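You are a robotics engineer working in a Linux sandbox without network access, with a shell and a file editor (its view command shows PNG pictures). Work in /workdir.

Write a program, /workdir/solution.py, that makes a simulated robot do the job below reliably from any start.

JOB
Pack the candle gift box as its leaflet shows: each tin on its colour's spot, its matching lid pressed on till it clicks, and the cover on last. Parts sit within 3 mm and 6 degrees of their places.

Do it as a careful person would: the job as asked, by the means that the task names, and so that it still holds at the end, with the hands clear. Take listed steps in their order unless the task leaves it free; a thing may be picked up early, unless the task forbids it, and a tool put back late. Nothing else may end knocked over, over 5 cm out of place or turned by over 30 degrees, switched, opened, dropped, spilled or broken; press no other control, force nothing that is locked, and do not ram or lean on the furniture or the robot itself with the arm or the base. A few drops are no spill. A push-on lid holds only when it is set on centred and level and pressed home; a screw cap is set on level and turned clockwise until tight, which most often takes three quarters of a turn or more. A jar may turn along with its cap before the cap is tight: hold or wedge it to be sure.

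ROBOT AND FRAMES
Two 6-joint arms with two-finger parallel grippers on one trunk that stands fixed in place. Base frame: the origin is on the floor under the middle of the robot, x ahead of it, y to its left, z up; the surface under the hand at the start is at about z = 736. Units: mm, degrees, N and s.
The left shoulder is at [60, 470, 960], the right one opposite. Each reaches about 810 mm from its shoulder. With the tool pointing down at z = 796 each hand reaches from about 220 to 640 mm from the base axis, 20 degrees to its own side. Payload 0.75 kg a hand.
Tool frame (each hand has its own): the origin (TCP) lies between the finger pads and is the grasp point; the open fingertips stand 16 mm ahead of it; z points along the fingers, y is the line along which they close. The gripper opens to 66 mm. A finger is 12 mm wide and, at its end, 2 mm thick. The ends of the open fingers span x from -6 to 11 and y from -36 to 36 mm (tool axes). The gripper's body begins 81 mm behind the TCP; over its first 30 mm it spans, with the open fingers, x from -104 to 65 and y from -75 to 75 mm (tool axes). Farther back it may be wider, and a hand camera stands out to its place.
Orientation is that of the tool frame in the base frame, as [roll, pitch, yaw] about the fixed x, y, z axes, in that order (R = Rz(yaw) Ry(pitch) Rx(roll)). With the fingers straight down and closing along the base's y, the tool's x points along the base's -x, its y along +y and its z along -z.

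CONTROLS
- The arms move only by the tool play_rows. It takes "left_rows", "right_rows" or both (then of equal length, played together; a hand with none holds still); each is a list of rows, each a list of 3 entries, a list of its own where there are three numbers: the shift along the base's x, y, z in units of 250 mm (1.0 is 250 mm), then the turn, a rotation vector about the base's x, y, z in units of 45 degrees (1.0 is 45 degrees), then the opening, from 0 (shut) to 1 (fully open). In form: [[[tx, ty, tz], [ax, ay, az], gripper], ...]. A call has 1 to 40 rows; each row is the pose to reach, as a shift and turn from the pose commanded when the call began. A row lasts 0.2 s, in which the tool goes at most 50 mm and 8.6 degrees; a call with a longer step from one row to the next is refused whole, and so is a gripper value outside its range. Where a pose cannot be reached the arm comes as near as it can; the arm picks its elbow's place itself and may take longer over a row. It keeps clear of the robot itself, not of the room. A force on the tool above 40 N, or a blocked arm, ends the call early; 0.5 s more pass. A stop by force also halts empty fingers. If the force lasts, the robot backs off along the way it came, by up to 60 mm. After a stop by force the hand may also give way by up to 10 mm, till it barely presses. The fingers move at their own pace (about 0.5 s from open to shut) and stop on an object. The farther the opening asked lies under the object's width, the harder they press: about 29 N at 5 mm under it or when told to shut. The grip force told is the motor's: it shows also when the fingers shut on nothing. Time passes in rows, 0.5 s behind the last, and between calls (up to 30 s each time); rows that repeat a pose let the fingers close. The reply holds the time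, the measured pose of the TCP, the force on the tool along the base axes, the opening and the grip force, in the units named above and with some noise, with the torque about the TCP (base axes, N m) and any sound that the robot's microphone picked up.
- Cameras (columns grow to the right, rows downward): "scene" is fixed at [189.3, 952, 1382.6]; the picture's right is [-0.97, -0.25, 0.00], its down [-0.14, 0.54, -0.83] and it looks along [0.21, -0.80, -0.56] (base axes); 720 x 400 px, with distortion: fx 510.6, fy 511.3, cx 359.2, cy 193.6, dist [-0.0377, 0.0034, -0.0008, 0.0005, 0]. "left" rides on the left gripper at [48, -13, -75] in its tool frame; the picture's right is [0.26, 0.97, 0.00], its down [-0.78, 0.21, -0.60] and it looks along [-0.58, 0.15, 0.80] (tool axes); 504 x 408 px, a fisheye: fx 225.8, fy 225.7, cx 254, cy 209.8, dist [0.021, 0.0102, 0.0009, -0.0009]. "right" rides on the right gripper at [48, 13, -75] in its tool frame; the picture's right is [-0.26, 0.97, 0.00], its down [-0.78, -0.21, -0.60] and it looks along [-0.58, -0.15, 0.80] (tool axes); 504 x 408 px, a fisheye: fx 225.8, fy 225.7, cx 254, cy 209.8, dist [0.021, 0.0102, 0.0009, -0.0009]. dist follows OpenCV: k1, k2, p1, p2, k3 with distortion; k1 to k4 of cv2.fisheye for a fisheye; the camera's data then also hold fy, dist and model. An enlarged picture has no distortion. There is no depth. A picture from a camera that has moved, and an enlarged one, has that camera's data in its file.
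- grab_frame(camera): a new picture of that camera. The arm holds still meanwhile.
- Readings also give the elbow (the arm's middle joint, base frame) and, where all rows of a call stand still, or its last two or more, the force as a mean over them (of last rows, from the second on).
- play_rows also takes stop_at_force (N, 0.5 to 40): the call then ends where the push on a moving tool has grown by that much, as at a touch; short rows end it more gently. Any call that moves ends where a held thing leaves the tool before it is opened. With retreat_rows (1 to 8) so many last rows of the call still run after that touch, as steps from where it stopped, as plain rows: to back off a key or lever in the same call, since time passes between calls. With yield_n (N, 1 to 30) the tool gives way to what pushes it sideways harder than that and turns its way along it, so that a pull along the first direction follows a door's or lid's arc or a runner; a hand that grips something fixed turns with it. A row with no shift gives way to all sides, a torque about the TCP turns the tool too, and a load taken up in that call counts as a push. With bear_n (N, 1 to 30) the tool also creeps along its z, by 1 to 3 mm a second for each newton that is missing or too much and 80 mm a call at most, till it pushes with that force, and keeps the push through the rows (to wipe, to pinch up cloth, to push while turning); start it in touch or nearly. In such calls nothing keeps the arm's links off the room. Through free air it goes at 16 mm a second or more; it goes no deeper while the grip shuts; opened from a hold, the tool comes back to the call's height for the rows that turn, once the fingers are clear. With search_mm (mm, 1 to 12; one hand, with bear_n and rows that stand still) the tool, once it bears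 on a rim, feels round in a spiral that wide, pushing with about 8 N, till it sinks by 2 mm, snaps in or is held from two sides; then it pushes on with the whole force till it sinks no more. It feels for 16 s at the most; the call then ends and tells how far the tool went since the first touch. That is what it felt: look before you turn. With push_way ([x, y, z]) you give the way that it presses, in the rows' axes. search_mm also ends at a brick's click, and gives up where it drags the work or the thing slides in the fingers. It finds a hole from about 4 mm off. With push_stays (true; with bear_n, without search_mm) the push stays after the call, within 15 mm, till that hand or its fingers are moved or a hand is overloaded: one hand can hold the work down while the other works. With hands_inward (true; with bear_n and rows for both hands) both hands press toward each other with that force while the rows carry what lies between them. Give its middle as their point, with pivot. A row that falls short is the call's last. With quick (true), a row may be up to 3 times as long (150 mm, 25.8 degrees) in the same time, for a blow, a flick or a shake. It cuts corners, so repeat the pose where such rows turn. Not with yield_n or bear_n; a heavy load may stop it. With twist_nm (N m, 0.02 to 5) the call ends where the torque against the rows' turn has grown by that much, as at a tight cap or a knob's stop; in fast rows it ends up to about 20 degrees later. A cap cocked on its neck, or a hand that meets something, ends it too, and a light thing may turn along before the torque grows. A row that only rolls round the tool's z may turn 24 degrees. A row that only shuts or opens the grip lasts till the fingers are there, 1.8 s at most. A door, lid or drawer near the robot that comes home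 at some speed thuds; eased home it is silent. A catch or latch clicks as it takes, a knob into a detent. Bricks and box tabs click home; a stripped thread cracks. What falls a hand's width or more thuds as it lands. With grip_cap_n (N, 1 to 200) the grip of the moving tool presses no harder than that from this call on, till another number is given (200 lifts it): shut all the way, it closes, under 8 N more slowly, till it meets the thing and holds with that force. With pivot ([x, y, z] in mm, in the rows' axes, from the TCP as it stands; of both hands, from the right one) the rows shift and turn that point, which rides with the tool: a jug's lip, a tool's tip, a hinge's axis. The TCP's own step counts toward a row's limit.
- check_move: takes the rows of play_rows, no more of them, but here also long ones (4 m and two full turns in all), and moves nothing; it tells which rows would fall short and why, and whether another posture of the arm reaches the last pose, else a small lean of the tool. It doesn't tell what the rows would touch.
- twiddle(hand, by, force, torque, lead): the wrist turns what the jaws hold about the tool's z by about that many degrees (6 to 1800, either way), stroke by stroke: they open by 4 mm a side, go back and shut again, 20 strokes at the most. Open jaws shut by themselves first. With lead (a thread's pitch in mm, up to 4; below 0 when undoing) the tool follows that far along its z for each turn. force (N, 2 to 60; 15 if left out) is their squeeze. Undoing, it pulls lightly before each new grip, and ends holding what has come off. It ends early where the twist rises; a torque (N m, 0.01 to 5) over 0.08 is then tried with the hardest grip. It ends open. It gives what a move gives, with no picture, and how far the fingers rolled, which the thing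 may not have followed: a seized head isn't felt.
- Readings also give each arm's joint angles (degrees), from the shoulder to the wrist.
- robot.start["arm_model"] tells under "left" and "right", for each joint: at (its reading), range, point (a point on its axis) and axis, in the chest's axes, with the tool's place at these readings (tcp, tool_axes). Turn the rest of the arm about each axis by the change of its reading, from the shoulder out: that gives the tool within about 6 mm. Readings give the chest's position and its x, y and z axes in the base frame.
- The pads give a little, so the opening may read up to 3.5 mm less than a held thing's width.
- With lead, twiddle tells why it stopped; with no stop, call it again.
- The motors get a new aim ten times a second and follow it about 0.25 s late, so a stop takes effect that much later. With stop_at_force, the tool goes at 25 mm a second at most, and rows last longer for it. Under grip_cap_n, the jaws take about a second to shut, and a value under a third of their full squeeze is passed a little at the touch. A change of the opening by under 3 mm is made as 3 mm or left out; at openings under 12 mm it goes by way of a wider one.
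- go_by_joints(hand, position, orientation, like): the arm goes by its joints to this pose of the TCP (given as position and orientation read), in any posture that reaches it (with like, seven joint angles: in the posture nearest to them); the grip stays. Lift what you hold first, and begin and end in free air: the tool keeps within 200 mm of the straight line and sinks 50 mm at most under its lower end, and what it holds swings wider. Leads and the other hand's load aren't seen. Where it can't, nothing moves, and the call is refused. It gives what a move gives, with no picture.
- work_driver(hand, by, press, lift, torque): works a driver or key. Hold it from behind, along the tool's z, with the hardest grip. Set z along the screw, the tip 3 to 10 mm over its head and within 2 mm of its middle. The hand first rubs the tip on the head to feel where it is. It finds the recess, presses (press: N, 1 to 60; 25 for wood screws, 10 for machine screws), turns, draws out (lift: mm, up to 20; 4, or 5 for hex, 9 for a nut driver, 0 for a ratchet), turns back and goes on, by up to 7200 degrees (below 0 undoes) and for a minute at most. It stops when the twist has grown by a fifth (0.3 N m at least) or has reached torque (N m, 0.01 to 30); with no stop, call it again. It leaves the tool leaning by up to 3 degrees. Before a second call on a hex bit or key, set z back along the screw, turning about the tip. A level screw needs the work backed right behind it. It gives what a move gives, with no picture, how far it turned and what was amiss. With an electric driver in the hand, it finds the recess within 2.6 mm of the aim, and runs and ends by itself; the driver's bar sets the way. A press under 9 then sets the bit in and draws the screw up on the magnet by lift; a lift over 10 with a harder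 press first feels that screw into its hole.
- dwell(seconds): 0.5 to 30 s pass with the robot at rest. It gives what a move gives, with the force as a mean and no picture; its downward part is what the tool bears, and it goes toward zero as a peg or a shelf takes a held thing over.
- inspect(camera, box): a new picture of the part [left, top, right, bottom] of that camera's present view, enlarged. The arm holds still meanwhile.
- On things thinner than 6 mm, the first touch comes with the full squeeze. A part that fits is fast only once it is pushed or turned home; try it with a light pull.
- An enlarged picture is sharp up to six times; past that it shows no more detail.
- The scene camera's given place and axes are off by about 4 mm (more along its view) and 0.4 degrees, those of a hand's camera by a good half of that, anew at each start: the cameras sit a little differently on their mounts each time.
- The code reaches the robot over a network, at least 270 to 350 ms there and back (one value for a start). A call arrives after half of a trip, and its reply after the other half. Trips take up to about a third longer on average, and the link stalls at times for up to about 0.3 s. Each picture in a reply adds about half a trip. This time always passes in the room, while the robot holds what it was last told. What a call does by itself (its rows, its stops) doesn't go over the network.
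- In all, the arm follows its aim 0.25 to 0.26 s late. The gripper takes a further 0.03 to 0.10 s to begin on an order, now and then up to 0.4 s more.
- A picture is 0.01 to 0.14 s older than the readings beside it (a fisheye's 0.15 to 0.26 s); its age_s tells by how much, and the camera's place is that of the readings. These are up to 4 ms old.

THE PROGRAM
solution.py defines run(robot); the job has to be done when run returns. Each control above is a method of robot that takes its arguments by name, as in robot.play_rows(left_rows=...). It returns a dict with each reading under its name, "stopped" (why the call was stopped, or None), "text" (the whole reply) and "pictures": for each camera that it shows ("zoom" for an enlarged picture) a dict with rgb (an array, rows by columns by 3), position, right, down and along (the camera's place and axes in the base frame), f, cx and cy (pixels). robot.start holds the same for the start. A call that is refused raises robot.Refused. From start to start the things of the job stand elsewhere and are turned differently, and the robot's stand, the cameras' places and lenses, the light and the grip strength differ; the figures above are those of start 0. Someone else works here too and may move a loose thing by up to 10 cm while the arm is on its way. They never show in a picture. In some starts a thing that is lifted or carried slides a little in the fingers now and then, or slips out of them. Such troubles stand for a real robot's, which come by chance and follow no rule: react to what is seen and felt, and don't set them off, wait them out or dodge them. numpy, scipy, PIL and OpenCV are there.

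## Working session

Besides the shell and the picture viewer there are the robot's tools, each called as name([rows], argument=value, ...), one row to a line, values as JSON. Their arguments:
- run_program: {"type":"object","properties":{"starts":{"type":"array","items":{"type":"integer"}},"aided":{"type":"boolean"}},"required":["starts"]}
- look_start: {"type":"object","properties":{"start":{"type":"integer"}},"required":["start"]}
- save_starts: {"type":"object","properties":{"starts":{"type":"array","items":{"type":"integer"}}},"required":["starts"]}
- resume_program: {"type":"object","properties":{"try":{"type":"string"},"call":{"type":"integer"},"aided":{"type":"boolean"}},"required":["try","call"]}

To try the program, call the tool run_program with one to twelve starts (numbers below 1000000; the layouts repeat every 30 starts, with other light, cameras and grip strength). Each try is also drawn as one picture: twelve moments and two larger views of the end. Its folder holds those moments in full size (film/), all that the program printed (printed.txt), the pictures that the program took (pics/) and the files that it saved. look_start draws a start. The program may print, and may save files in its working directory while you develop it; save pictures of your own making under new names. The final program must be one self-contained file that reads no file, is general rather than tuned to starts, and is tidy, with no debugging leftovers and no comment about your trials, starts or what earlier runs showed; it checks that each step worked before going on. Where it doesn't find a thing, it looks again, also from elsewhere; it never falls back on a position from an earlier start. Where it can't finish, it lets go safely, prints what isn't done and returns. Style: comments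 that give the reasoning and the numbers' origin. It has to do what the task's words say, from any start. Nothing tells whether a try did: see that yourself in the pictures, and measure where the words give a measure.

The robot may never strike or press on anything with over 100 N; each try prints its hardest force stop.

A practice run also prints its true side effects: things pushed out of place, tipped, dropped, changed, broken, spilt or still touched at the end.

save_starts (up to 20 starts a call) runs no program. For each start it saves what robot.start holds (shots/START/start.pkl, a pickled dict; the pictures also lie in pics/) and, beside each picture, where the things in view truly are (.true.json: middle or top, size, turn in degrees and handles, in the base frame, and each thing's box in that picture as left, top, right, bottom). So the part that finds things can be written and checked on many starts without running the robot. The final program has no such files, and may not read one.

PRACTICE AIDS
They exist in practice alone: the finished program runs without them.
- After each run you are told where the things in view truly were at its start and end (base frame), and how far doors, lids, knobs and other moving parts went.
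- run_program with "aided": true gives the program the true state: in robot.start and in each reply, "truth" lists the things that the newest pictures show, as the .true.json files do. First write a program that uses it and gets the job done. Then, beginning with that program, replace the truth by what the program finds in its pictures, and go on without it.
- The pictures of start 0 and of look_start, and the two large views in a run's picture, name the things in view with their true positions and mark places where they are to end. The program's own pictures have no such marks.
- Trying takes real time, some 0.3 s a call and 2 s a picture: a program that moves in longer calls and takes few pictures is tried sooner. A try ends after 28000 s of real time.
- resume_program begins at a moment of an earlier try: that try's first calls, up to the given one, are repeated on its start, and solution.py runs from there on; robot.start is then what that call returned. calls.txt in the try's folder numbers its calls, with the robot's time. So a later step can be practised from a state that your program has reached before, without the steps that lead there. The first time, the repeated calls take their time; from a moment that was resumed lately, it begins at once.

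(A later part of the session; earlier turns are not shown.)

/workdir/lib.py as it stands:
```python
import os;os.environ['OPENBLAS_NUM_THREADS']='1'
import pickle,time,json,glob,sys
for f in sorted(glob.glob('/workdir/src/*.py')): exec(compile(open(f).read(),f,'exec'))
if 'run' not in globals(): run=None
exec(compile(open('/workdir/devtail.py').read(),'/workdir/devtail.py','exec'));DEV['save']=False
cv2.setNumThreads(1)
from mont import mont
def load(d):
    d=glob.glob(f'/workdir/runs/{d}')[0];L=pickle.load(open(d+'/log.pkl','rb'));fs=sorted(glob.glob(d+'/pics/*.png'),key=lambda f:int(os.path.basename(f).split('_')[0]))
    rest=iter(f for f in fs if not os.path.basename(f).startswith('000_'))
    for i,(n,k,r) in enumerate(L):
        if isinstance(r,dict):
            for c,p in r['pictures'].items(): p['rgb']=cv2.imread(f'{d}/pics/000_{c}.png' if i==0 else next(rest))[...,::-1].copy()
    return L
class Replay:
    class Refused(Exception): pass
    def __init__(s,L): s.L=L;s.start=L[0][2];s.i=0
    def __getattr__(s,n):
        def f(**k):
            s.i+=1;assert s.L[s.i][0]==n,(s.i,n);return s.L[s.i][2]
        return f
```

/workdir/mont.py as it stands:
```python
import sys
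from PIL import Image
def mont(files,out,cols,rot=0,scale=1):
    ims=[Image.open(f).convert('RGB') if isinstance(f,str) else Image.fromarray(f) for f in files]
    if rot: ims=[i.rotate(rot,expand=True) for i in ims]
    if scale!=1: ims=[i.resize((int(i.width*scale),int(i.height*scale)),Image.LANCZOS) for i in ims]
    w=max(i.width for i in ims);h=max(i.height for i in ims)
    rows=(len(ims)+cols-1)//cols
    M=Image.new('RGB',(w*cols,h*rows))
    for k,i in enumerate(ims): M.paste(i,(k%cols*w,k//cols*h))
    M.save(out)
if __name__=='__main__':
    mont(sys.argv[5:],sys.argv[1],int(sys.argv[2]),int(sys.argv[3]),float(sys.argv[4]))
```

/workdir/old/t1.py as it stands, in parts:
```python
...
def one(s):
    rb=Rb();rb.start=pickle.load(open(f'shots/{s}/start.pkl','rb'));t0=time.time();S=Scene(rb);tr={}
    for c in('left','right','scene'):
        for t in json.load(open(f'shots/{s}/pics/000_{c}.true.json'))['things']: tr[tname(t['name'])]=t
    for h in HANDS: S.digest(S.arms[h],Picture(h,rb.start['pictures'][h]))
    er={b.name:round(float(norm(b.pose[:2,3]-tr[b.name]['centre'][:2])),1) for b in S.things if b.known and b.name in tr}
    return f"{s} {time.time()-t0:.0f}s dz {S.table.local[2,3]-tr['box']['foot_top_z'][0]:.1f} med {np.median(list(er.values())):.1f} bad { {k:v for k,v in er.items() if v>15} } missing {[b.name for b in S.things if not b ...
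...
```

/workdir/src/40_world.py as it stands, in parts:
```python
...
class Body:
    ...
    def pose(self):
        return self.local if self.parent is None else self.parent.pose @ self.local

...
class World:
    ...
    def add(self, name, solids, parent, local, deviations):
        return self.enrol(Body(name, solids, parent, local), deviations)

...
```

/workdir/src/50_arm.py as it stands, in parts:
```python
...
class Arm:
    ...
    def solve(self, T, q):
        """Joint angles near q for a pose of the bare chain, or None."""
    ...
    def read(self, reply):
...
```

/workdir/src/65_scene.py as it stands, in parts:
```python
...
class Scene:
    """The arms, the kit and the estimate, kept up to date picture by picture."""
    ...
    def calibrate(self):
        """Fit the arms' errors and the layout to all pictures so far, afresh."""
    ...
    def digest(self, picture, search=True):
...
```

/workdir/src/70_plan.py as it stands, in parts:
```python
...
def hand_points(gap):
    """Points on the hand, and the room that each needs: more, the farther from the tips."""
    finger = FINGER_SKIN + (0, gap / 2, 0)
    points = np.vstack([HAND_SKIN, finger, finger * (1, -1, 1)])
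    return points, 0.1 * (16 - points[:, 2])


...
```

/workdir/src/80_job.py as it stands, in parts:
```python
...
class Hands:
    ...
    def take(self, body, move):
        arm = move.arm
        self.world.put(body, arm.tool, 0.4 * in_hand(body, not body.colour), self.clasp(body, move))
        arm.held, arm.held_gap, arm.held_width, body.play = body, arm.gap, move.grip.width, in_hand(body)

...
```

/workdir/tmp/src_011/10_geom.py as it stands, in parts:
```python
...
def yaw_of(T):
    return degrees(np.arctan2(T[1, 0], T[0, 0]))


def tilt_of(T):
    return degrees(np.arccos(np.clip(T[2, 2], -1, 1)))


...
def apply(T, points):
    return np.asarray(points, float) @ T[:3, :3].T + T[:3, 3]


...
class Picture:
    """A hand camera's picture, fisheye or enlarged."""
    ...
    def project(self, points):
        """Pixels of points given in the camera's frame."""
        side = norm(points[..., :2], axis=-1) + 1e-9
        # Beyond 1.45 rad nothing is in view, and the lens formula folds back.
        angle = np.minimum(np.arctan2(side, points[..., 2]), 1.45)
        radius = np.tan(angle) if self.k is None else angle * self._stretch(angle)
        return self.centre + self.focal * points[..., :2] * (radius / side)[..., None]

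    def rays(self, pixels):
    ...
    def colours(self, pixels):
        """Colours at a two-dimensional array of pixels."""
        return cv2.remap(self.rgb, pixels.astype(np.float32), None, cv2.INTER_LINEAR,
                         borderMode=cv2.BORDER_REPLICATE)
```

```bash
cd /workdir && ls runs/019_start30; cat runs/019_start30/printed.txt | tail -5; python - <<'E'
import pickle,numpy as np,glob,json
np.set_printoptions(suppress=True,precision=0)
for run in ('019_start30',):
    L=pickle.load(open(f'runs/{run}/log.pkl','rb'));names=set()
    for i,(n,k,r) in enumerate(L):
        if not isinstance(r,dict): continue
        for t in r.get('truth') or []: names.add(t['name'])
    print(names)
    for i in range(1194,1231):
        n,k,r=L[i]
        if n=='play_rows': 
            h='left' if 'left_rows' in k else 'right'
            print(i,h,r[h+'_position'],r[h+'_orientation'],r[h+'_elbow'],len(k[h+'_rows']))
E
```

```text
calls.txt
film
film.png
log.pkl
notes.txt
ov.pkl
pics
printed.txt
solution.py
Setback: the orange tin is nowhere to be seen
Not done: yellow tin, cover
{'yellow tin': [(330, 92, 90), (362, 90, 90), (382, 0, 0), (404, 0, 0)], 'matchbox': [(916, 91, 90), (935, 89, 90), (954, 0, 0)], 'cover': []}
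TRUE 15 [('cover', (41.9, 13)), ('orange tin', (2.4, 0)), ('yellow tin', (2.0, 0))] tilt 13
{'BLOCKED': 2, 'CENTRE': 0, 'FIND': 22, 'REFIT': 14, 'DRAW': 0}
{'teal box cover', 'long divider', 'orange candle tin', 'long matchbox', 'short divider', 'pink tin lid', 'yellow candle tin', 'green tin lid', 'purple candle tin', 'yellow tin lid', 'green candle tin', 'teal gift box', 'pink candle tin', 'blue candle tin', 'purple tin lid'}
1195 left [442.0, 174.4, 864.9] [-178.3, 16.6, 146.8] [194.8, 366.1, 1214.0] 13
1197 left [481.3, 130.1, 863.3] [-177.6, 0.8, -173.7] [252.0, 317.9, 1143.1] 12
1199 left [499.4, 148.0, 863.5] [179.3, 2.4, 106.5] [260.2, 325.0, 1141.0] 19
1201 left [477.4, 85.8, 864.3] [-178.9, 1.9, 141.2] [255.9, 291.8, 1114.1] 10
1203 left [481.2, 261.7, 859.9] [-179.2, 2.4, 158.0] [235.0, 385.2, 1196.0] 9
1205 left [566.6, 145.3, 873.3] [-177.2, 32.2, 151.8] [248.1, 350.0, 1168.9] 9
1207 left [298.0, 92.4, 862.1] [-179.0, 1.6, 126.9] [155.9, 320.0, 1207.9] 12
1209 left [608.6, 279.8, 866.6] [-178.2, 16.4, 165.4] [286.0, 392.9, 1151.0] 15
1211 left [300.4, 266.0, 867.6] [-179.1, 2.6, 144.2] [117.0, 422.9, 1257.2] 14
1213 right [477.4, -111.0, 860.6] [-176.3, 0.5, -136.7] [250.0, -299.0, 1126.9] 12
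1215 right [560.1, -164.7, 860.7] [-175.7, 30.3, -143.2] [246.1, -354.0, 1172.9] 10
1217 left [476.8, 440.3, 861.2] [-179.2, 1.6, 179.8] [218.0, 459.8, 1222.0] 11
1219 right [304.4, -116.3, 862.1] [-176.8, 0.6, -120.8] [152.7, -327.9, 1215.0] 12
1221 left [609.6, 440.4, 866.7] [-178.0, 17.3, -178.6] [274.9, 458.9, 1177.0] 7
1223 left [298.9, 439.6, 866.9] [-179.1, 2.6, 177.7] [67.0, 469.0, 1266.0] 14
1225 right [477.6, -289.3, 861.9] [-176.4, 1.0, -153.0] [229.0, -391.2, 1202.0] 11
1227 right [607.8, -298.2, 864.1] [-176.1, 15.9, -158.6] [283.1, -394.9, 1155.0] 8
1229 right [298.7, -296.3, 863.4] [-177.2, 0.7, -138.9] [110.9, -429.8, 1259.1] 14
```

```bash
cd /workdir && ls runs/019_start30/film; python - <<'E'
from lib import *
L=load('019_start30')
ims=[L[i][2]['pictures']['right']['rgb'] for i in (1226,1228,1230)]
# first search
import re
idx=[i for i,(n,k,r) in enumerate(L) if n=='grab_frame' and k['camera']=='right' and r['pictures']['right']['position'][1]<-270 and i>60][:3]
print(idx)
ims2=[L[i][2]['pictures']['right']['rgb'] for i in idx]
cv2.imwrite('tmp/v.png',np.vstack([np.hstack(ims2),np.hstack(ims)])[...,::-1])
E
```

```text
00_0s.png
01_82s.png
02_138s.png
03_281s.png
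04_436s.png
05_748s.png
06_926s.png
07_1270s.png
08_1567s.png
09_2160s.png
10_2532s.png
11_2895s.png
[364, 366, 865]
```

View /workdir/tmp/v.png

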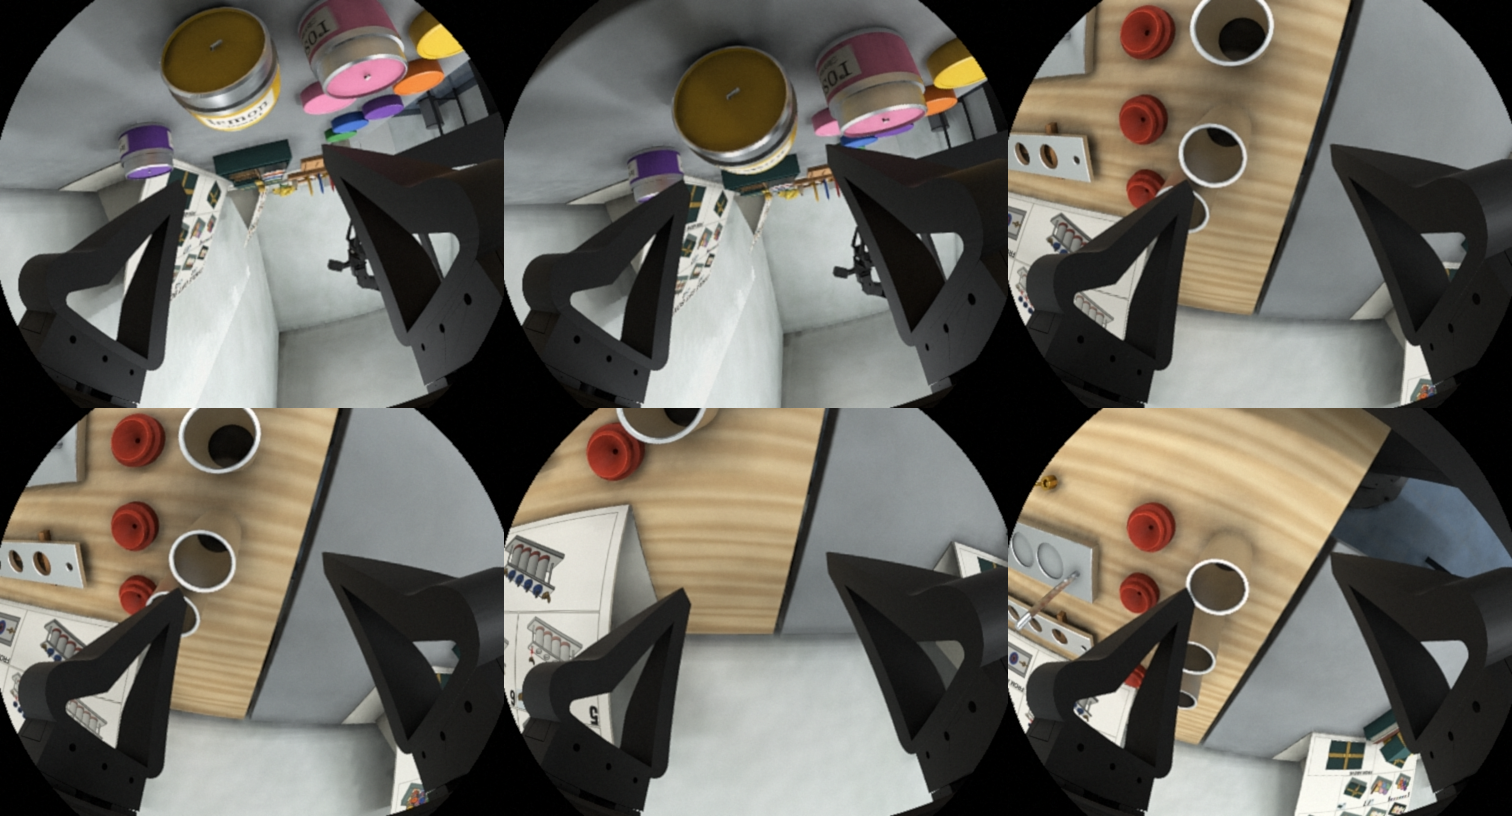

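```bash
cd /workdir && python - <<'E'
from lib import *
L=load('019_start30')
def ray(i,px):
    p=Picture(None,L[i][2]['pictures']['right']);d=p.read[:3,:3]@p.rays(np.array([px],float))[0];return p.read[:3,3],d
def tri(*a):
    A=0;b=0
    for i,px in a:
        o,d=ray(i,px);P=np.eye(3)-np.outer(d,d);A=A+P;b=b+P@o
    return np.linalg.solve(A,b)
print(tri((1226,(219,28)),(1230,(209,180))))
print(tri((1226,(202,152)),(1230,(185,252))))
print(tri((1226,(172,205)),(1230,(178,291))))
import glob,json
ys=[]
for f in sorted(glob.glob('shots/*/pics/*scene.true.json')):
    t=json.load(open(f));t=t if isinstance(t,list) else t.get('things',t)
    c=np.array([x['centre'] for x in t if 'candle tin' in x['name']]);a=np.array([x['centre'] for x in t if 'leaflet' not in x['name']])
    print(f.split('/')[1],c[:,:2].min(0),c[:,:2].max(0),a[:,:2].min(0),a[:,:2].max(0))
E
```

```text
[ 404.49 -328.77  714.97]
[ 515.89 -321.84  741.98]
[ 509.92 -318.06  817.66]
0 [ 437. -186.] [617. -10.] [ 349. -186.] [617. 423.]
1 [ 396. -227.] [618. -44.] [ 304. -227.] [618. 389.]
10 [ 433. -157.] [623.  17.] [ 301. -165.] [623. 445.]
11 [ 436. -206.] [724. -39.] [ 334. -206.] [724. 391.]
12 [ 390. -165.] [655.  20.] [ 263. -165.] [655. 433.]
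13 [ 434. -214.] [702. -33.] [ 348. -214.] [702. 376.]
14 [ 410. -133.] [586.  53.] [ 270. -146.] [586. 475.]
15 [ 417. -138.] [586.  44.] [ 259. -143.] [586. 448.]
16 [ 417. -171.] [690.  17.] [ 274. -175.] [690. 435.]
17 [ 549. -341.] [ 770. -166.] [ 421. -361.] [770. 263.]
18 [ 389. -219.] [631. -38.] [ 298. -219.] [631. 398.]
19 [ 402. -174.] [585.  15.] [ 304. -183.] [585. 424.]
2 [ 378. -192.] [648. -20.] [ 284. -192.] [648. 426.]
3 [ 438. -220.] [683. -41.] [ 343. -220.] [683. 391.]
4 [ 402. -153.] [596.  24.] [ 259. -153.] [596. 451.]
5 [ 434. -175.] [626.  -6.] [ 331. -175.] [626. 417.]
6 [ 453. -163.] [719.   4.] [ 350. -163.] [719. 438.]
7 [ 415. -164.] [691.  13.] [ 295. -181.] [691. 419.]
8 [ 412. -134.] [605.  46.] [ 279. -134.] [605. 470.]
9 [ 400. -210.] [599. -31.] [ 292. -210.] [599. 397.]
```

```bash
cd /workdir && python - <<'E'
from lib import *
L=load('019_start30')
def ray(i,px):
    p=Picture(None,L[i][2]['pictures']['right']);d=p.read[:3,:3]@p.rays(np.array([px],float))[0];return p.read[:3,3],d
def tri(*a):
    A=0;b=0
    for i,px in a:
        o,d=ray(i,px);P=np.eye(3)-np.outer(d,d);A=A+P;b=b+P@o
    x=np.linalg.solve(A,b);return x,[norm(np.cross(x-ray(i,px)[0],ray(i,px)[1])) for i,px in a]
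for a in [(219,28),(202,152),(172,205)]:
  for b in [(209,180),(185,252),(178,291)]: print(a,b,tri((1226,a),(1230,b)))
im=cv2.imread('runs/019_start30/film/00_0s.png');im2=cv2.imread('runs/019_start30/film/11_2895s.png');print(im.shape)
cv2.imwrite('tmp/v.png',np.hstack([im,im2]))
E
```

```text
(219, 28) (209, 180) (array([ 404.49, -328.77,  714.97]), [16.24302159466465, 16.2430216011681])
(219, 28) (185, 252) (array([ 416.  , -316.87,  812.31]), [6.552536301525795, 6.552536303446012])
(219, 28) (178, 291) (array([ 419.48, -310.67,  849.19]), [4.707832520723939, 4.707832521594736])
(202, 152) (209, 180) (array([ 556.95, -340.59,  563.37]), [57.952243272423566, 57.95224327795043])
(202, 152) (185, 252) (array([ 515.89, -321.84,  741.98]), [16.405992058533926, 16.40599205833752])
(202, 152) (178, 291) (array([ 481.25, -311.55,  819.18]), [9.854784143425531, 9.854784142242126])
(172, 205) (209, 180) (array([ 279.15, -286.53, 1009.85]), [69.30202876356955, 69.30202877133723])
(172, 205) (185, 252) (array([ 532.31, -328.64,  763.62]), [40.5965846387691, 40.596584638961716])
(172, 205) (178, 291) (array([ 509.92, -318.06,  817.66]), [23.24361488689958, 23.24361488449722])
(400, 640, 3)
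```

View /workdir/tmp/v.png

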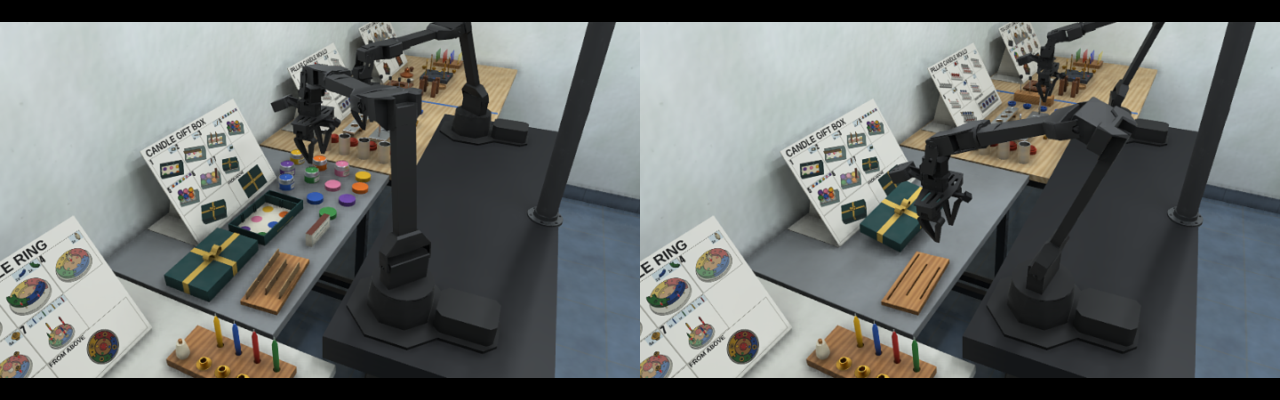

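```bash
cd /workdir && cat > low.py <<'E'
"""low.py GLOB: hand points low and outside the kit's hull"""
from lib import *
for d in sorted(glob.glob('runs/'+sys.argv[1])):
    L=pickle.load(open(d+'/log.pkl','rb'));tr={}
    for n,k,r in L[:40]:
        for t in isinstance(r,dict) and r.get('truth') or []: tr.setdefault(t['name'],t)
    C=np.array([t['centre'][:2] for t in tr.values()]);z=tr['teal gift box']['foot_top_z'][0];E=ConvexHull(C).equations;P=hand_points(60)[0];out=[]
    for i,(n,k,r) in enumerate(L):
        if n!='play_rows' or not isinstance(r,dict): continue
        h='left' if 'left_rows' in k else 'right'
        T=pose(r[h+'_position'],Rotation.from_euler('xyz',r[h+'_orientation'],degrees=True).as_matrix());p=apply(T,P)
        o=(np.c_[p[:,:2],np.ones(len(p))]@E.T).max(1);m=(p[:,2]-z<105)&((p[:,1]<C[:,1].min()-30)|(p[:,1]>C[:,1].max()+30))&(o>70)
        if m.any(): j=np.flatnonzero(m)[o[m].argmax()];out.append((round(o[j]),i,h[0],(p[j]-(0,0,z)).round().tolist(),round(180-tilt_of(T))))
    print(d[5:],C[:,1].min(),sorted(out)[::-1][:2])
E
python low.py '01[4-9]*'
```

```text
014_start1 -227.0 [(117, 153, 'r', [429.0, -329.0, 102.0], 33), (117, 152, 'r', [427.0, -329.0, 100.0], 33)]
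014_start11 -206.0 [(138, 119, 'r', [538.0, -343.0, 99.0], 42), (136, 121, 'r', [537.0, -341.0, 88.0], 41)]
014_start13 -214.0 [(149, 124, 'r', [501.0, -362.0, 85.0], 46), (149, 123, 'r', [500.0, -362.0, 84.0], 46)]
014_start16 -175.0 [(108, 90, 'l', [226.0, 495.0, 92.0], 12), (108, 89, 'l', [225.0, 495.0, 93.0], 12)]
014_start17 -361.0 [(169, 154, 'l', [373.0, 391.0, 99.0], 36), (168, 153, 'l', [374.0, 391.0, 99.0], 36)]
014_start6 -163.0 [(104, 103, 'l', [341.0, 500.0, 97.0], 9), (103, 104, 'l', [342.0, 500.0, 96.0], 9)]
014_start7 -181.0 [(106, 120, 'r', [586.0, -245.0, 103.0], 20), (106, 119, 'r', [586.0, -245.0, 103.0], 20)]
014_start8 -134.0 [(117, 84, 'l', [240.0, 533.0, 94.0], 10), (117, 83, 'l', [240.0, 533.0, 94.0], 10)]
015_start1 -227.0 [(116, 125, 'r', [428.0, -328.0, 101.0], 34), (116, 124, 'r', [427.0, -327.0, 102.0], 33)]
015_start10 -165.0 [(102, 102, 'l', [239.0, 480.0, 88.0], 11), (101, 103, 'l', [239.0, 477.0, 100.0], 11)]
015_start12 -165.0 [(112, 100, 'l', [227.0, 501.0, 95.0], 9), (112, 99, 'l', [227.0, 501.0, 96.0], 9)]
015_start17 -361.0 [(168, 133, 'l', [374.0, 391.0, 98.0], 36), (168, 132, 'l', [375.0, 391.0, 98.0], 36)]
016_start14 -146.0 [(103, 291, 'r', [318.0, -250.0, 87.0], 50), (102, 292, 'r', [319.0, -250.0, 86.0], 50)]
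016_start15 -143.0 []
017_start14 -146.0 [(107, 122, 'r', [501.0, -233.0, 105.0], 26), (101, 92, 'l', [277.0, 533.0, 91.0], 11)]
017_start15 -143.0 [(97, 58, 'l', [252.0, 522.0, 96.0], 9), (97, 57, 'l', [252.0, 521.0, 96.0], 9)]
017_start18 -219.0 [(104, 102, 'l', [325.0, 458.0, 98.0], 11), (104, 91, 'l', [326.0, 457.0, 100.0], 10)]
017_start19 -183.0 [(184, 303, 'r', [651.0, -354.0, 102.0], 41), (182, 269, 'r', [633.0, -352.0, 100.0], 43)]
018_start32 -192.0 [(103, 110, 'r', [426.0, -294.0, 103.0], 33), (102, 111, 'r', [426.0, -293.0, 103.0], 33)]
018_start34 -153.0 [(101, 125, 'l', [288.0, 550.0, 94.0], 10), (101, 124, 'l', [288.0, 550.0, 94.0], 10)]
018_start35 -175.0 [(102, 91, 'l', [360.0, 517.0, 94.0], 11), (102, 90, 'l', [360.0, 517.0, 94.0], 11)]
018_start39 -210.0 [(104, 90, 'l', [312.0, 472.0, 92.0], 10), (104, 88, 'l', [299.0, 430.0, 103.0], 10)]
018_start44 -146.0 [(101, 96, 'l', [279.0, 534.0, 94.0], 11), (100, 99, 'l', [278.0, 532.0, 94.0], 11)]
018_start45 -143.0 [(97, 94, 'l', [214.0, 517.0, 95.0], 9), (97, 93, 'l', [214.0, 517.0, 95.0], 9)]
018_start48 -219.0 [(108, 91, 'l', [321.0, 457.0, 95.0], 9), (108, 90, 'l', [321.0, 458.0, 95.0], 9)]
018_start49 -183.0 [(114, 104, 'l', [287.0, 508.0, 95.0], 10), (113, 105, 'l', [287.0, 507.0, 94.0], 10)]
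019_start30 -186.0 [(149, 367, 'r', [471.0, -325.0, 100.0], 52), (148, 368, 'r', [471.0, -325.0, 100.0], 52)]
019_start33 -220.0 [(148, 172, 'r', [473.0, -352.0, 104.0], 53), (148, 171, 'r', [473.0, -352.0, 103.0], 52)]
019_start36 -163.0 [(103, 106, 'l', [341.0, 499.0, 95.0], 9), (103, 105, 'l', [341.0, 499.0, 95.0], 9)]
019_start37 -181.0 [(101, 91, 'l', [322.0, 514.0, 92.0], 12), (101, 90, 'l', [322.0, 514.0, 93.0], 12)]
019_start41 -206.0 [(141, 127, 'r', [533.0, -346.0, 86.0], 46), (140, 131, 'r', [534.0, -345.0, 75.0], 46)]
019_start43 -214.0 [(109, 87, 'l', [376.0, 476.0, 92.0], 10), (109, 86, 'l', [376.0, 476.0, 92.0], 10)]
```

```bash
cd /workdir && python - <<'E'
from lib import *
ims=[]
for s in range(20):
    t=json.load(open(glob.glob(f'shots/{s}/pics/*scene.true.json')[0]));t=t if isinstance(t,list) else t.get('things',t)
    g=lambda k:[x for x in t if k in x['name']]
    if s==0: print([x['name'] for x in t])
    C=np.array([x['centre'][:2] for x in t if 'divider' not in x['name']]);u=np.linalg.svd(C-C.mean(0))[2][0];u*=np.sign(u[1])
    print(s,'pca',round(degrees(np.arctan2(u[1],u[0]))-90),'box',g('gift box')[0]['yaw'],'cover',g('cover')[0]['yaw'],'div',g('long div')[0]['yaw'],[x['yaw'] for x in g('leaflet')])
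    if s in (0,11,13,17,1,19):
        S=pickle.load(open(f'shots/{s}/start.pkl','rb'));p=S['pictures']['right'];P=Picture(None,p);z=g('gift box')[0]['foot_top_z'][0]
        X,Y=np.meshgrid(np.arange(800,150,-1.5),np.arange(50,-600,-1.5),indexing='ij');pts=np.dstack([X,Y,0*X+z]);im=P.colours(P.project(apply(inv(P.read),pts))).astype(np.uint8).copy()
        cv2.putText(im,str(s),(5,25),0,1,(255,0,0),2);ims.append(im)
cv2.imwrite('tmp/v.png',np.vstack([np.hstack(ims[:3]),np.hstack(ims[3:])])[...,::-1])
E
```

```text
['teal gift box', 'long divider', 'short divider', 'short divider', 'purple candle tin', 'pink candle tin', 'yellow candle tin', 'green candle tin', 'blue candle tin', 'orange candle tin', 'long matchbox', 'teal box cover', 'purple tin lid', 'pink tin lid', 'yellow tin lid', 'green tin lid']
0 pca 0 box -95.0 cover -92.0 div -88.0 []
1 pca 3 box -93.0 cover -92.0 div -98.0 []
2 pca 7 box -94.0 cover -86.0 div -90.0 []
3 pca 2 box -100.0 cover -95.0 div -96.0 []
4 pca 9 box -102.0 cover -90.0 div -87.0 []
5 pca 4 box -89.0 cover -95.0 div -88.0 []
6 pca 6 box -93.0 cover -91.0 div -85.0 []
7 pca 10 box -86.0 cover -90.0 div -87.0 []
8 pca 9 box -84.0 cover -85.0 div -93.0 []
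9 pca 3 box -89.0 cover -93.0 div -89.0 []
10 pca 9 box -85.0 cover -87.0 div -82.0 []
11 pca -2 box -87.0 cover -95.0 div -96.0 []
12 pca 11 box -90.0 cover -90.0 div -93.0 []
13 pca -3 box -101.0 cover -96.0 div -98.0 []
14 pca 7 box -84.0 cover -83.0 div -75.0 []
15 pca 11 box -89.0 cover -85.0 div -84.0 []
16 pca 13 box -91.0 cover -86.0 div -88.0 []
17 pca 13 box -80.0 cover -85.0 div -85.0 []
18 pca 0 box -103.0 cover -96.0 div -97.0 []
19 pca 0 box -90.0 cover -90.0 div -100.0 []
```

View /workdir/tmp/v.png

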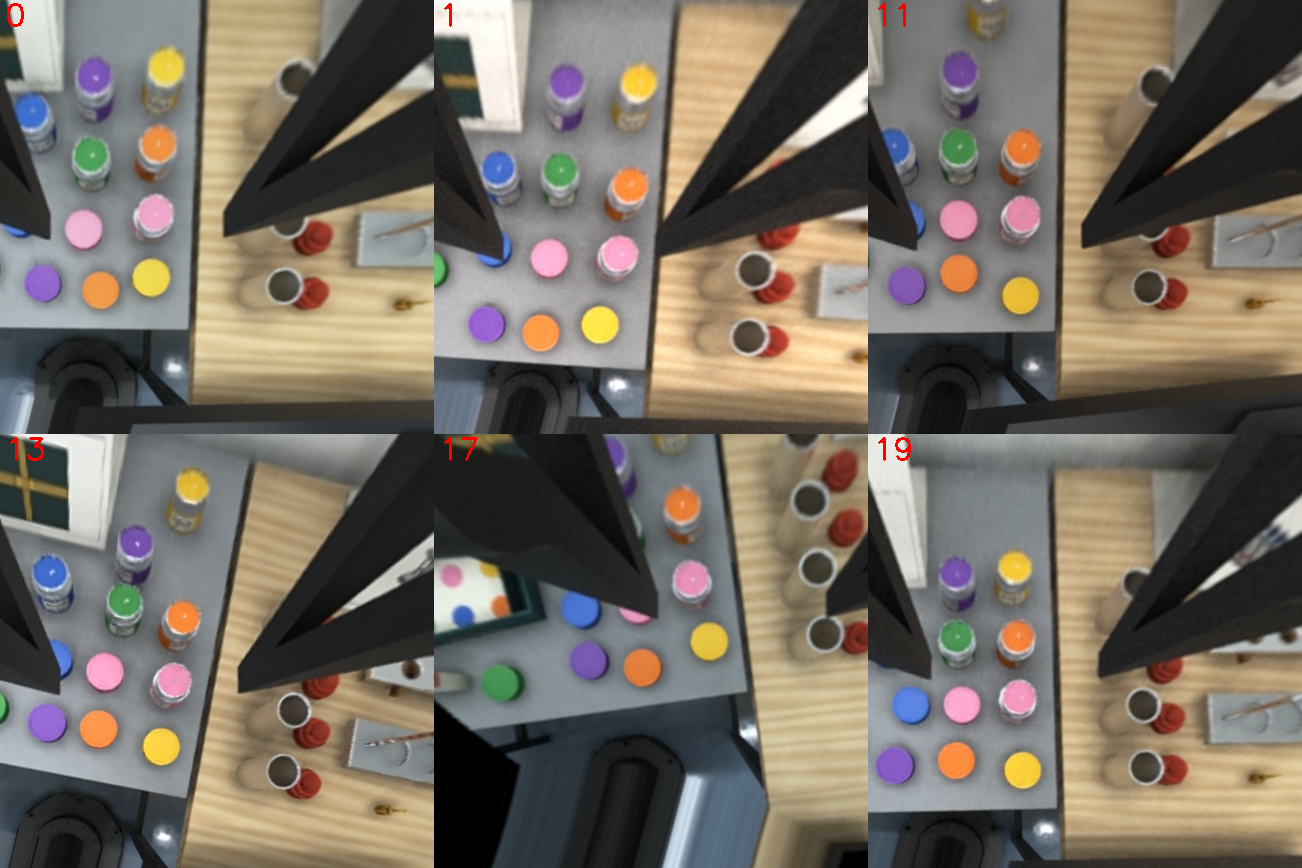

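```bash
cd /workdir && cat ed.py pl.py pl2.py; grep -n "intrusion" src/*.py
```

```text
import re
def sub(f,a,b,n=1):
    t=open('/workdir/src/'+f).read();assert t.count(a)>=1,(f,a);assert n==0 or t.count(a)==n,(f,a,t.count(a));open('/workdir/src/'+f,'w').write(t.replace(a,b))
def between(f,a,b,new):
    t=open('/workdir/src/'+f).read();i=t.index(a);j=t.index(b,i) if b else len(t);open('/workdir/src/'+f,'w').write(t[:i]+new+t[j:])
"""offline planner test on the true layouts, with random arm errors"""
from lib import *
import multiprocessing as mp
class Still:
    class Refused(Exception): pass
    def __init__(s,st): s.start=st
def setup(n,seed=0,shift=0):
    J=Job(Still(pickle.load(open(f'/workdir/shots/{n}/start.pkl','rb'))));S=J.scene;W=J.world;rg=np.random.default_rng([n,seed])
    tr={}
    for f in glob.glob(f'/workdir/shots/{n}/pics/*.true.json'):
        x=json.load(open(f));x=x['things'] if isinstance(x,dict) else x
        for t in x: tr[tname(t['name']).replace('divider rack','rack')]=t
    f=f'/workdir/tmp/lay{n}.pkl'
    if not os.path.exists(f):
        for h,a in J.arms.items(): S.digest(S.take(a,J.robot.start['pictures'][h]))
        kn=[b for b in S.lids.values() if b.known and b.name in tr];e=np.mean([tr[b.name]['centre'][:2]-b.pose[:2,3] for b in kn],0)
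        pickle.dump({b.name:dict(centre=b.pose[:2,3]+e) for b in S.lids.values() if b.known},open(f,'wb'));return setup(n,seed,shift)
    tr={**pickle.load(open(f,'rb')),**tr};l=tr['long divider'];tr['rack']=dict(centre=apply(flat(*l['centre'],l['yaw']),(0,-36,0)),yaw=l['yaw'])
    v,u=np.linalg.eigh(W.cov);W.shift(u@(np.sqrt(np.maximum(v,0))*rg.normal(size=len(v))))
    S.table.local=flat(0,0,tr['box']['foot_top_z'][0]+rg.normal()*3);d=rg.normal(size=2)*shift
    for b in S.things:
        if b.name in tr and b.kind!='divider':
            t=tr[b.name];W.put(b,S.table,standing(b),flat(*(t['centre'][:2]+d),0,0 if b.colour else t['yaw']))
    W.put(S.leaflet,S.table,FIXED,S.box.local@flat(0,100,0,0))
    J.missing=[b.name for b in S.things if not b.known];J.planner.map_table();J.rg=rg
    for a in J.arms.values(): a.q=a.angles_for(J.view(*PARK[a.hand]))
    return J
def dry(J,out):
    def take(body,move): J.last=(body,move.held)
    def set_down(arm,seat,carry=True):
        b,h=J.last;J.world.put(b,seat.parent,seat.play,seat.local);out.append(f"{b.name[:2]+b.kind[0]}:{arm.hand[0]}{180-tilt_of(h):.0f}")
    def press(arm,lid): arm.clicked=True
    def slide(b,m): J.world.put(b,J.scene.table,FIXED,m.seat.local);out.append(f'Bod:{m.arm.hand[0]}{180-tilt_of(m.held):.0f}')
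    J.slide=slide;J.take,J.set_down,J.press=take,set_down,press;J.scene.look=lambda a:None;J.contents_in_order=lambda:True
def one(a):
    DEV['save']=True;J=setup(*a);out=[];dry(J,out);bad=[];t0=time.process_time()
    while J.to_do() and len(out)<40:
        try: J.advance()
        except Trouble as e:
            b=J.current;bad.append(b.name);J.world.put(b,J.seats[b].parent,FIXED,J.seats[b].local)
            if b.kind=='lid': J.scene.closed(b.parent,b)
    return a,J.missing,bad,round(time.process_time()-t0),len(out),' '.join(o for o in out if int(o[5:])>34 or 'd:' in o and a[0]==17)
if __name__=='__main__':
    with mp.Pool(2) as P:
        for r in P.imap(one,eval(sys.argv[1])):
            if r[2] or len(sys.argv)>2: print(*r[:4 if len(sys.argv)<3 else 6],flush=True)
"""righting plans for random fallen things"""
from pl import *
def fall(a):
    n,seed,kind,tilt=a;DEV['save']=True;J=setup(n,seed);S=J.scene;P=J.planner;rg=J.rg;out=[];dry(J,out)
    c=COLOURS[rg.integers(6)];b={'tin':S.tins[c],'lid':S.lids[c],'matchbox':S.matchbox}[kind]
    for o in list(J.seats):
        if o is b: break
        J.world.put(o,J.seats[o].parent,FIXED,J.seats[o].local)
        if o.kind=='lid': S.closed(o.parent,o)
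    while 1:
        u=rg.random();p=u*b.pose[:2,3]+(1-u)*S.box.pose[:2,3]+rg.normal(size=2)*45
        s=laid(b,Seat(S.table,flat(*p)),rot(UP*rg.random()*7)@rot((radians(tilt),0,0)))
        pts=apply(s.pose,np.vstack([b.corners,b.middle]));pts[:,2]=np.maximum(pts[:,2],S.table.local[2,3]+8)
        if P.room(pts,0,[b])>1 and S.box.bounds.distance(apply(inv(S.box.pose),pts)).min()>0: break
    J.world.put(b,S.table,FIXED,s.local);t0=time.process_time();st=[]
    for k in range(5):
        m=J.plan(b)
        if not m.arm: break
        J.bring(b,m);st.append(f'{m.arm.hand[0]}{180-tilt_of(m.held):.0f}>{tilt_of(b.pose):.0f}c{m.cost:.0f}')
        if not J.is_askew(b): break
    return not J.is_askew(b),a[:2],p.round(),round(time.process_time()-t0),st
if __name__=='__main__':
    with mp.Pool(2) as Q: R=Q.map(fall,[(n%20,n,sys.argv[1],int(sys.argv[2])) for n in range(int(sys.argv[3]))],1)
    print(sys.argv[1:],'ok',sum(r[0] for r in R),'steps',np.bincount([len(r[4]) for r in R]),'tmax',max(r[3] for r in R),[' '.join(r[4]) for r in R[:8]],'fails',[r[1:] for r in R if not r[0]][:8])
src/70_plan.py:104:def intrusion(points):
src/70_plan.py:172:                cost += max(0, 2.5 - tips) + max(0, 8 - rest) / 4 + intrusion(placed)
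src/70_plan.py:270:            return self.room(apply(T, points), needs, [arm.held]) > 14 and not intrusion(apply(T, points))
```

```bash
cd /workdir && cat cal.py; cat > tmp/lf.py <<'E'
import sys;sys.path.insert(0,'/workdir')
from lib import *
import multiprocessing as mp
def one(d):
    DEV['save']=True;L=load(d);R=Replay(L);S=Scene(R)
    for h,a in S.arms.items(): S.digest(S.take(a,R.start['pictures'][h]))
    k=0
    for n,kw,r in L[1:]:
        if n=='play_rows':
            a=S.arms['left' if 'left_rows' in kw else 'right'];a.read(r)
        if n=='grab_frame':
            S.digest(S.take(S.arms[kw['camera']],r['pictures'][kw['camera']]));k+=1
            if k==12: break
    S.calibrate();P=np.vstack([apply(inv(S.leaflet.pose)@b.pose,b.corners) for b in S.things if b is not S.leaflet and b.known])
    return d,round(yaw_of(S.leaflet.pose)+90,1),S.leaflet.pose[:2,3].round(),P.min(0)[:2].round(),P.max(0)[:2].round()
with mp.Pool(2) as P:
    for r in P.imap(one,['019_start30','014_start1','014_start11','014_start13','014_start17','018_start49','018_start44','014_start6']): print(*r)
E
python tmp/lf.py
```

```text
"""cal.py RUN...: replay the survey, print the arms' parameters; then again with things pinned to the truth"""
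from lib import *
import multiprocessing as mp
def params(J): return ' | '.join(f"{degrees(a.offsets).round(1)} {tw(twist_to(pose(a.shoulder),a.parent.local)).round(1)} {(a.lens.local[:3,3]-LENS_PLACE[h]).round(1)}" for h,a in J.arms.items())
def one(run):
    DEV['save']=True;LOG.clear();DEV['truth']={};L=load(run);J=Job(Logged(Replay(L)));S=J.scene;keep={}
    c=S.calibrate
    def cal(): keep['a']=S.album;c()
    S.calibrate=cal;J.survey();tr=DEV['truth'];W=J.world
    def stat():
        E=np.array([b.pose[:2,3]-tr[b.name]['centre'][:2] for b in S.things if b.known and b.name in tr]);sn=W.snapshot();sh=[];sl=[]
        X=np.array([tr[b.name]['centre'][:2] for b in S.things if b.known and b.name in tr])@(1,1j);Y=X+E@(1,1j);X=X-X.mean();Y=Y-Y.mean();g=(X.conj()@Y)/(X.conj()@X);nm=[b.name for b in S.things if b.known and b.name in tr][np.abs(Y-g*X).argmax()]
        for p in keep['a']:
            W.cov=W.cov*1e-6;r=W.observe([p],(2,2));sh.append(sum(n*s for n,s in r.values())/sum(n for n,s in r.values()));sl.append(norm(twist_to(np.eye(4),p.arm.tool.local)/SLOP));W.restore(sn)
        return f"{np.median(E,0).round(1)} spread {norm(E-np.median(E,0),axis=1).max():.1f} rot {np.angle(g,1):.2f} sc {abs(g):.4f} res {np.abs(Y-g*X).max():.1f} {nm} share {np.mean(sh):.2f} min {min(sh):.2f} slop {np.sqrt(np.mean(np.square(sl))):.2f}"
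    o=[run+' '+stat()]
    if V:
        o.append(params(J))
        for k in range(0):
            S.album=keep['a'];c();o.append('  again '+stat())
    return re.sub(' +',' ','\n'.join(o))
V=sys.argv[1]=='v'
if __name__=='__main__':
    with mp.Pool(2) as P:
        for r in P.imap(one,[os.path.basename(d) for a in sys.argv[1+V:] for d in sorted(glob.glob('runs/'+a))]): print(r,flush=True)
019_start30 90.0 [-0. -0.] [ 313. -208.] [640. 540.]
014_start1 90.0 [ 0. -0.] [ 267. -251.] [646. 491.]
014_start11 -5.9 [673. 176.] [-306. -330.] [432. 110.]
014_start13 -6.2 [655. 115.] [-365. -304.] [378. 101.]
014_start17 4.3 [712.   2.] [-373. -321.] [374.  53.]
018_start49 0.8 [591. 166.] [-370. -317.] [372.  17.]
018_start44 7.7 [564. 244.] [-357. -318.] [384.  12.]
014_start6 90.0 [ 0. -0.] [ 320. -196.] [749. 546.]
```

```bash
cd /workdir && for d in runs/01[5-9]*; do echo $d $(grep -m1 "FOUND.*leaflet" $d/notes.txt | cut -d' ' -f1) $(grep -c "FIND leaflet" $d/notes.txt) $(grep -m1 PLAN $d/notes.txt| cut -d' ' -f1); done; grep "FOUND\|FIND" runs/019_start30/notes.txt | head -12 | cut -c1-200
```

```text
runs/015_start1 [5 0 [28
runs/015_start10 [20 0 [26
runs/015_start12 [20 0 [26
runs/015_start17 [11 0 [28
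runs/016_start14 [20 0 [286
runs/016_start15 [20 0
runs/017_start14 [20 0 [26
runs/017_start15 [20 0 [26
runs/017_start18 [9 0 [26
runs/017_start19 [0 0 [26
runs/018_start32 [3 0 [26
runs/018_start34 [33 2 [39
runs/018_start35 [5 0 [26
runs/018_start39 [0 0 [26
runs/018_start44 [0 0 [26
runs/018_start45 [20 0 [26
runs/018_start48 [3 0 [26
runs/018_start49 [5 0 [26
runs/019_start30 [39 1 [39
runs/019_start33 [5 0 [26
runs/019_start36 [42 1 [42
runs/019_start37 [5 0 [26
runs/019_start41 [0 0 [26
runs/019_start43 [5 0 [26
[0 0s] FOUND [('box', (325, 0.87)), ('rack', (158, 0.96)), ('matchbox', (54, 1.0))]
[0 0s] FOUND [('orange lid', (41, 1.0)), ('blue lid', (29, 0.96)), ('green lid', (38, 1.0)), ('pink lid', (40, 1.0)), ('purple lid', (42, 1.0)), ('pink tin', (31, 0.77))]
[0 0s] FOUND [('yellow lid', (43, 1.0)), ('orange tin', (36, 0.80)), ('green tin', (43, 0.79)), ('yellow tin', (26, 0.84)), ('purple tin', (33, 0.75))]
[9 28s] FOUND [('blue tin', (56, 0.69))]
[16 43s] FOUND [('cover', (182, 0.92))]
[26 65s] FIND leaflet [ 0. 76.99 862.45]
[39 97s] FOUND [('leaflet', (208, 0.66))]
[69 146s] FIND green tin [509.45 -83.45 754.03]
[100 205s] FIND green tin [508.52 -83.68 753.89]
[134 269s] FIND green tin [508.21 -83.64 753.94]
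[320 610s] FIND yellow tin [498.31 17.7 827.63]
[322 613s] FOUND [('blue lid', (61, 0.88))]
```

```bash
cd /workdir && cat mont.py; python - <<'E'
from lib import *
L=load('019_start30')
ims=[]
for i,(n,k,r) in enumerate(L[:40]):
    if n in('start','grab_frame'):
        for c,p in r['pictures'].items():
            if c!='scene': im=cv2.resize(p['rgb'],None,fx=.6,fy=.6,interpolation=cv2.INTER_AREA);cv2.putText(im,f'{i}{c[0]}',(2,18),0,.6,(255,0,0),2);ims.append(im)
ims+=[0*ims[0]]*(-len(ims)%5)
cv2.imwrite('tmp/v.png',np.vstack([np.hstack(ims[i:i+5]) for i in range(0,len(ims),5)])[...,::-1])
E
```

```text
import sys
from PIL import Image
def mont(files,out,cols,rot=0,scale=1):
    ims=[Image.open(f).convert('RGB') if isinstance(f,str) else Image.fromarray(f) for f in files]
    if rot: ims=[i.rotate(rot,expand=True) for i in ims]
    if scale!=1: ims=[i.resize((int(i.width*scale),int(i.height*scale)),Image.LANCZOS) for i in ims]
    w=max(i.width for i in ims);h=max(i.height for i in ims)
    rows=(len(ims)+cols-1)//cols
    M=Image.new('RGB',(w*cols,h*rows))
    for k,i in enumerate(ims): M.paste(i,(k%cols*w,k//cols*h))
    M.save(out)
if __name__=='__main__':
    mont(sys.argv[5:],sys.argv[1],int(sys.argv[2]),int(sys.argv[3]),float(sys.argv[4]))
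```

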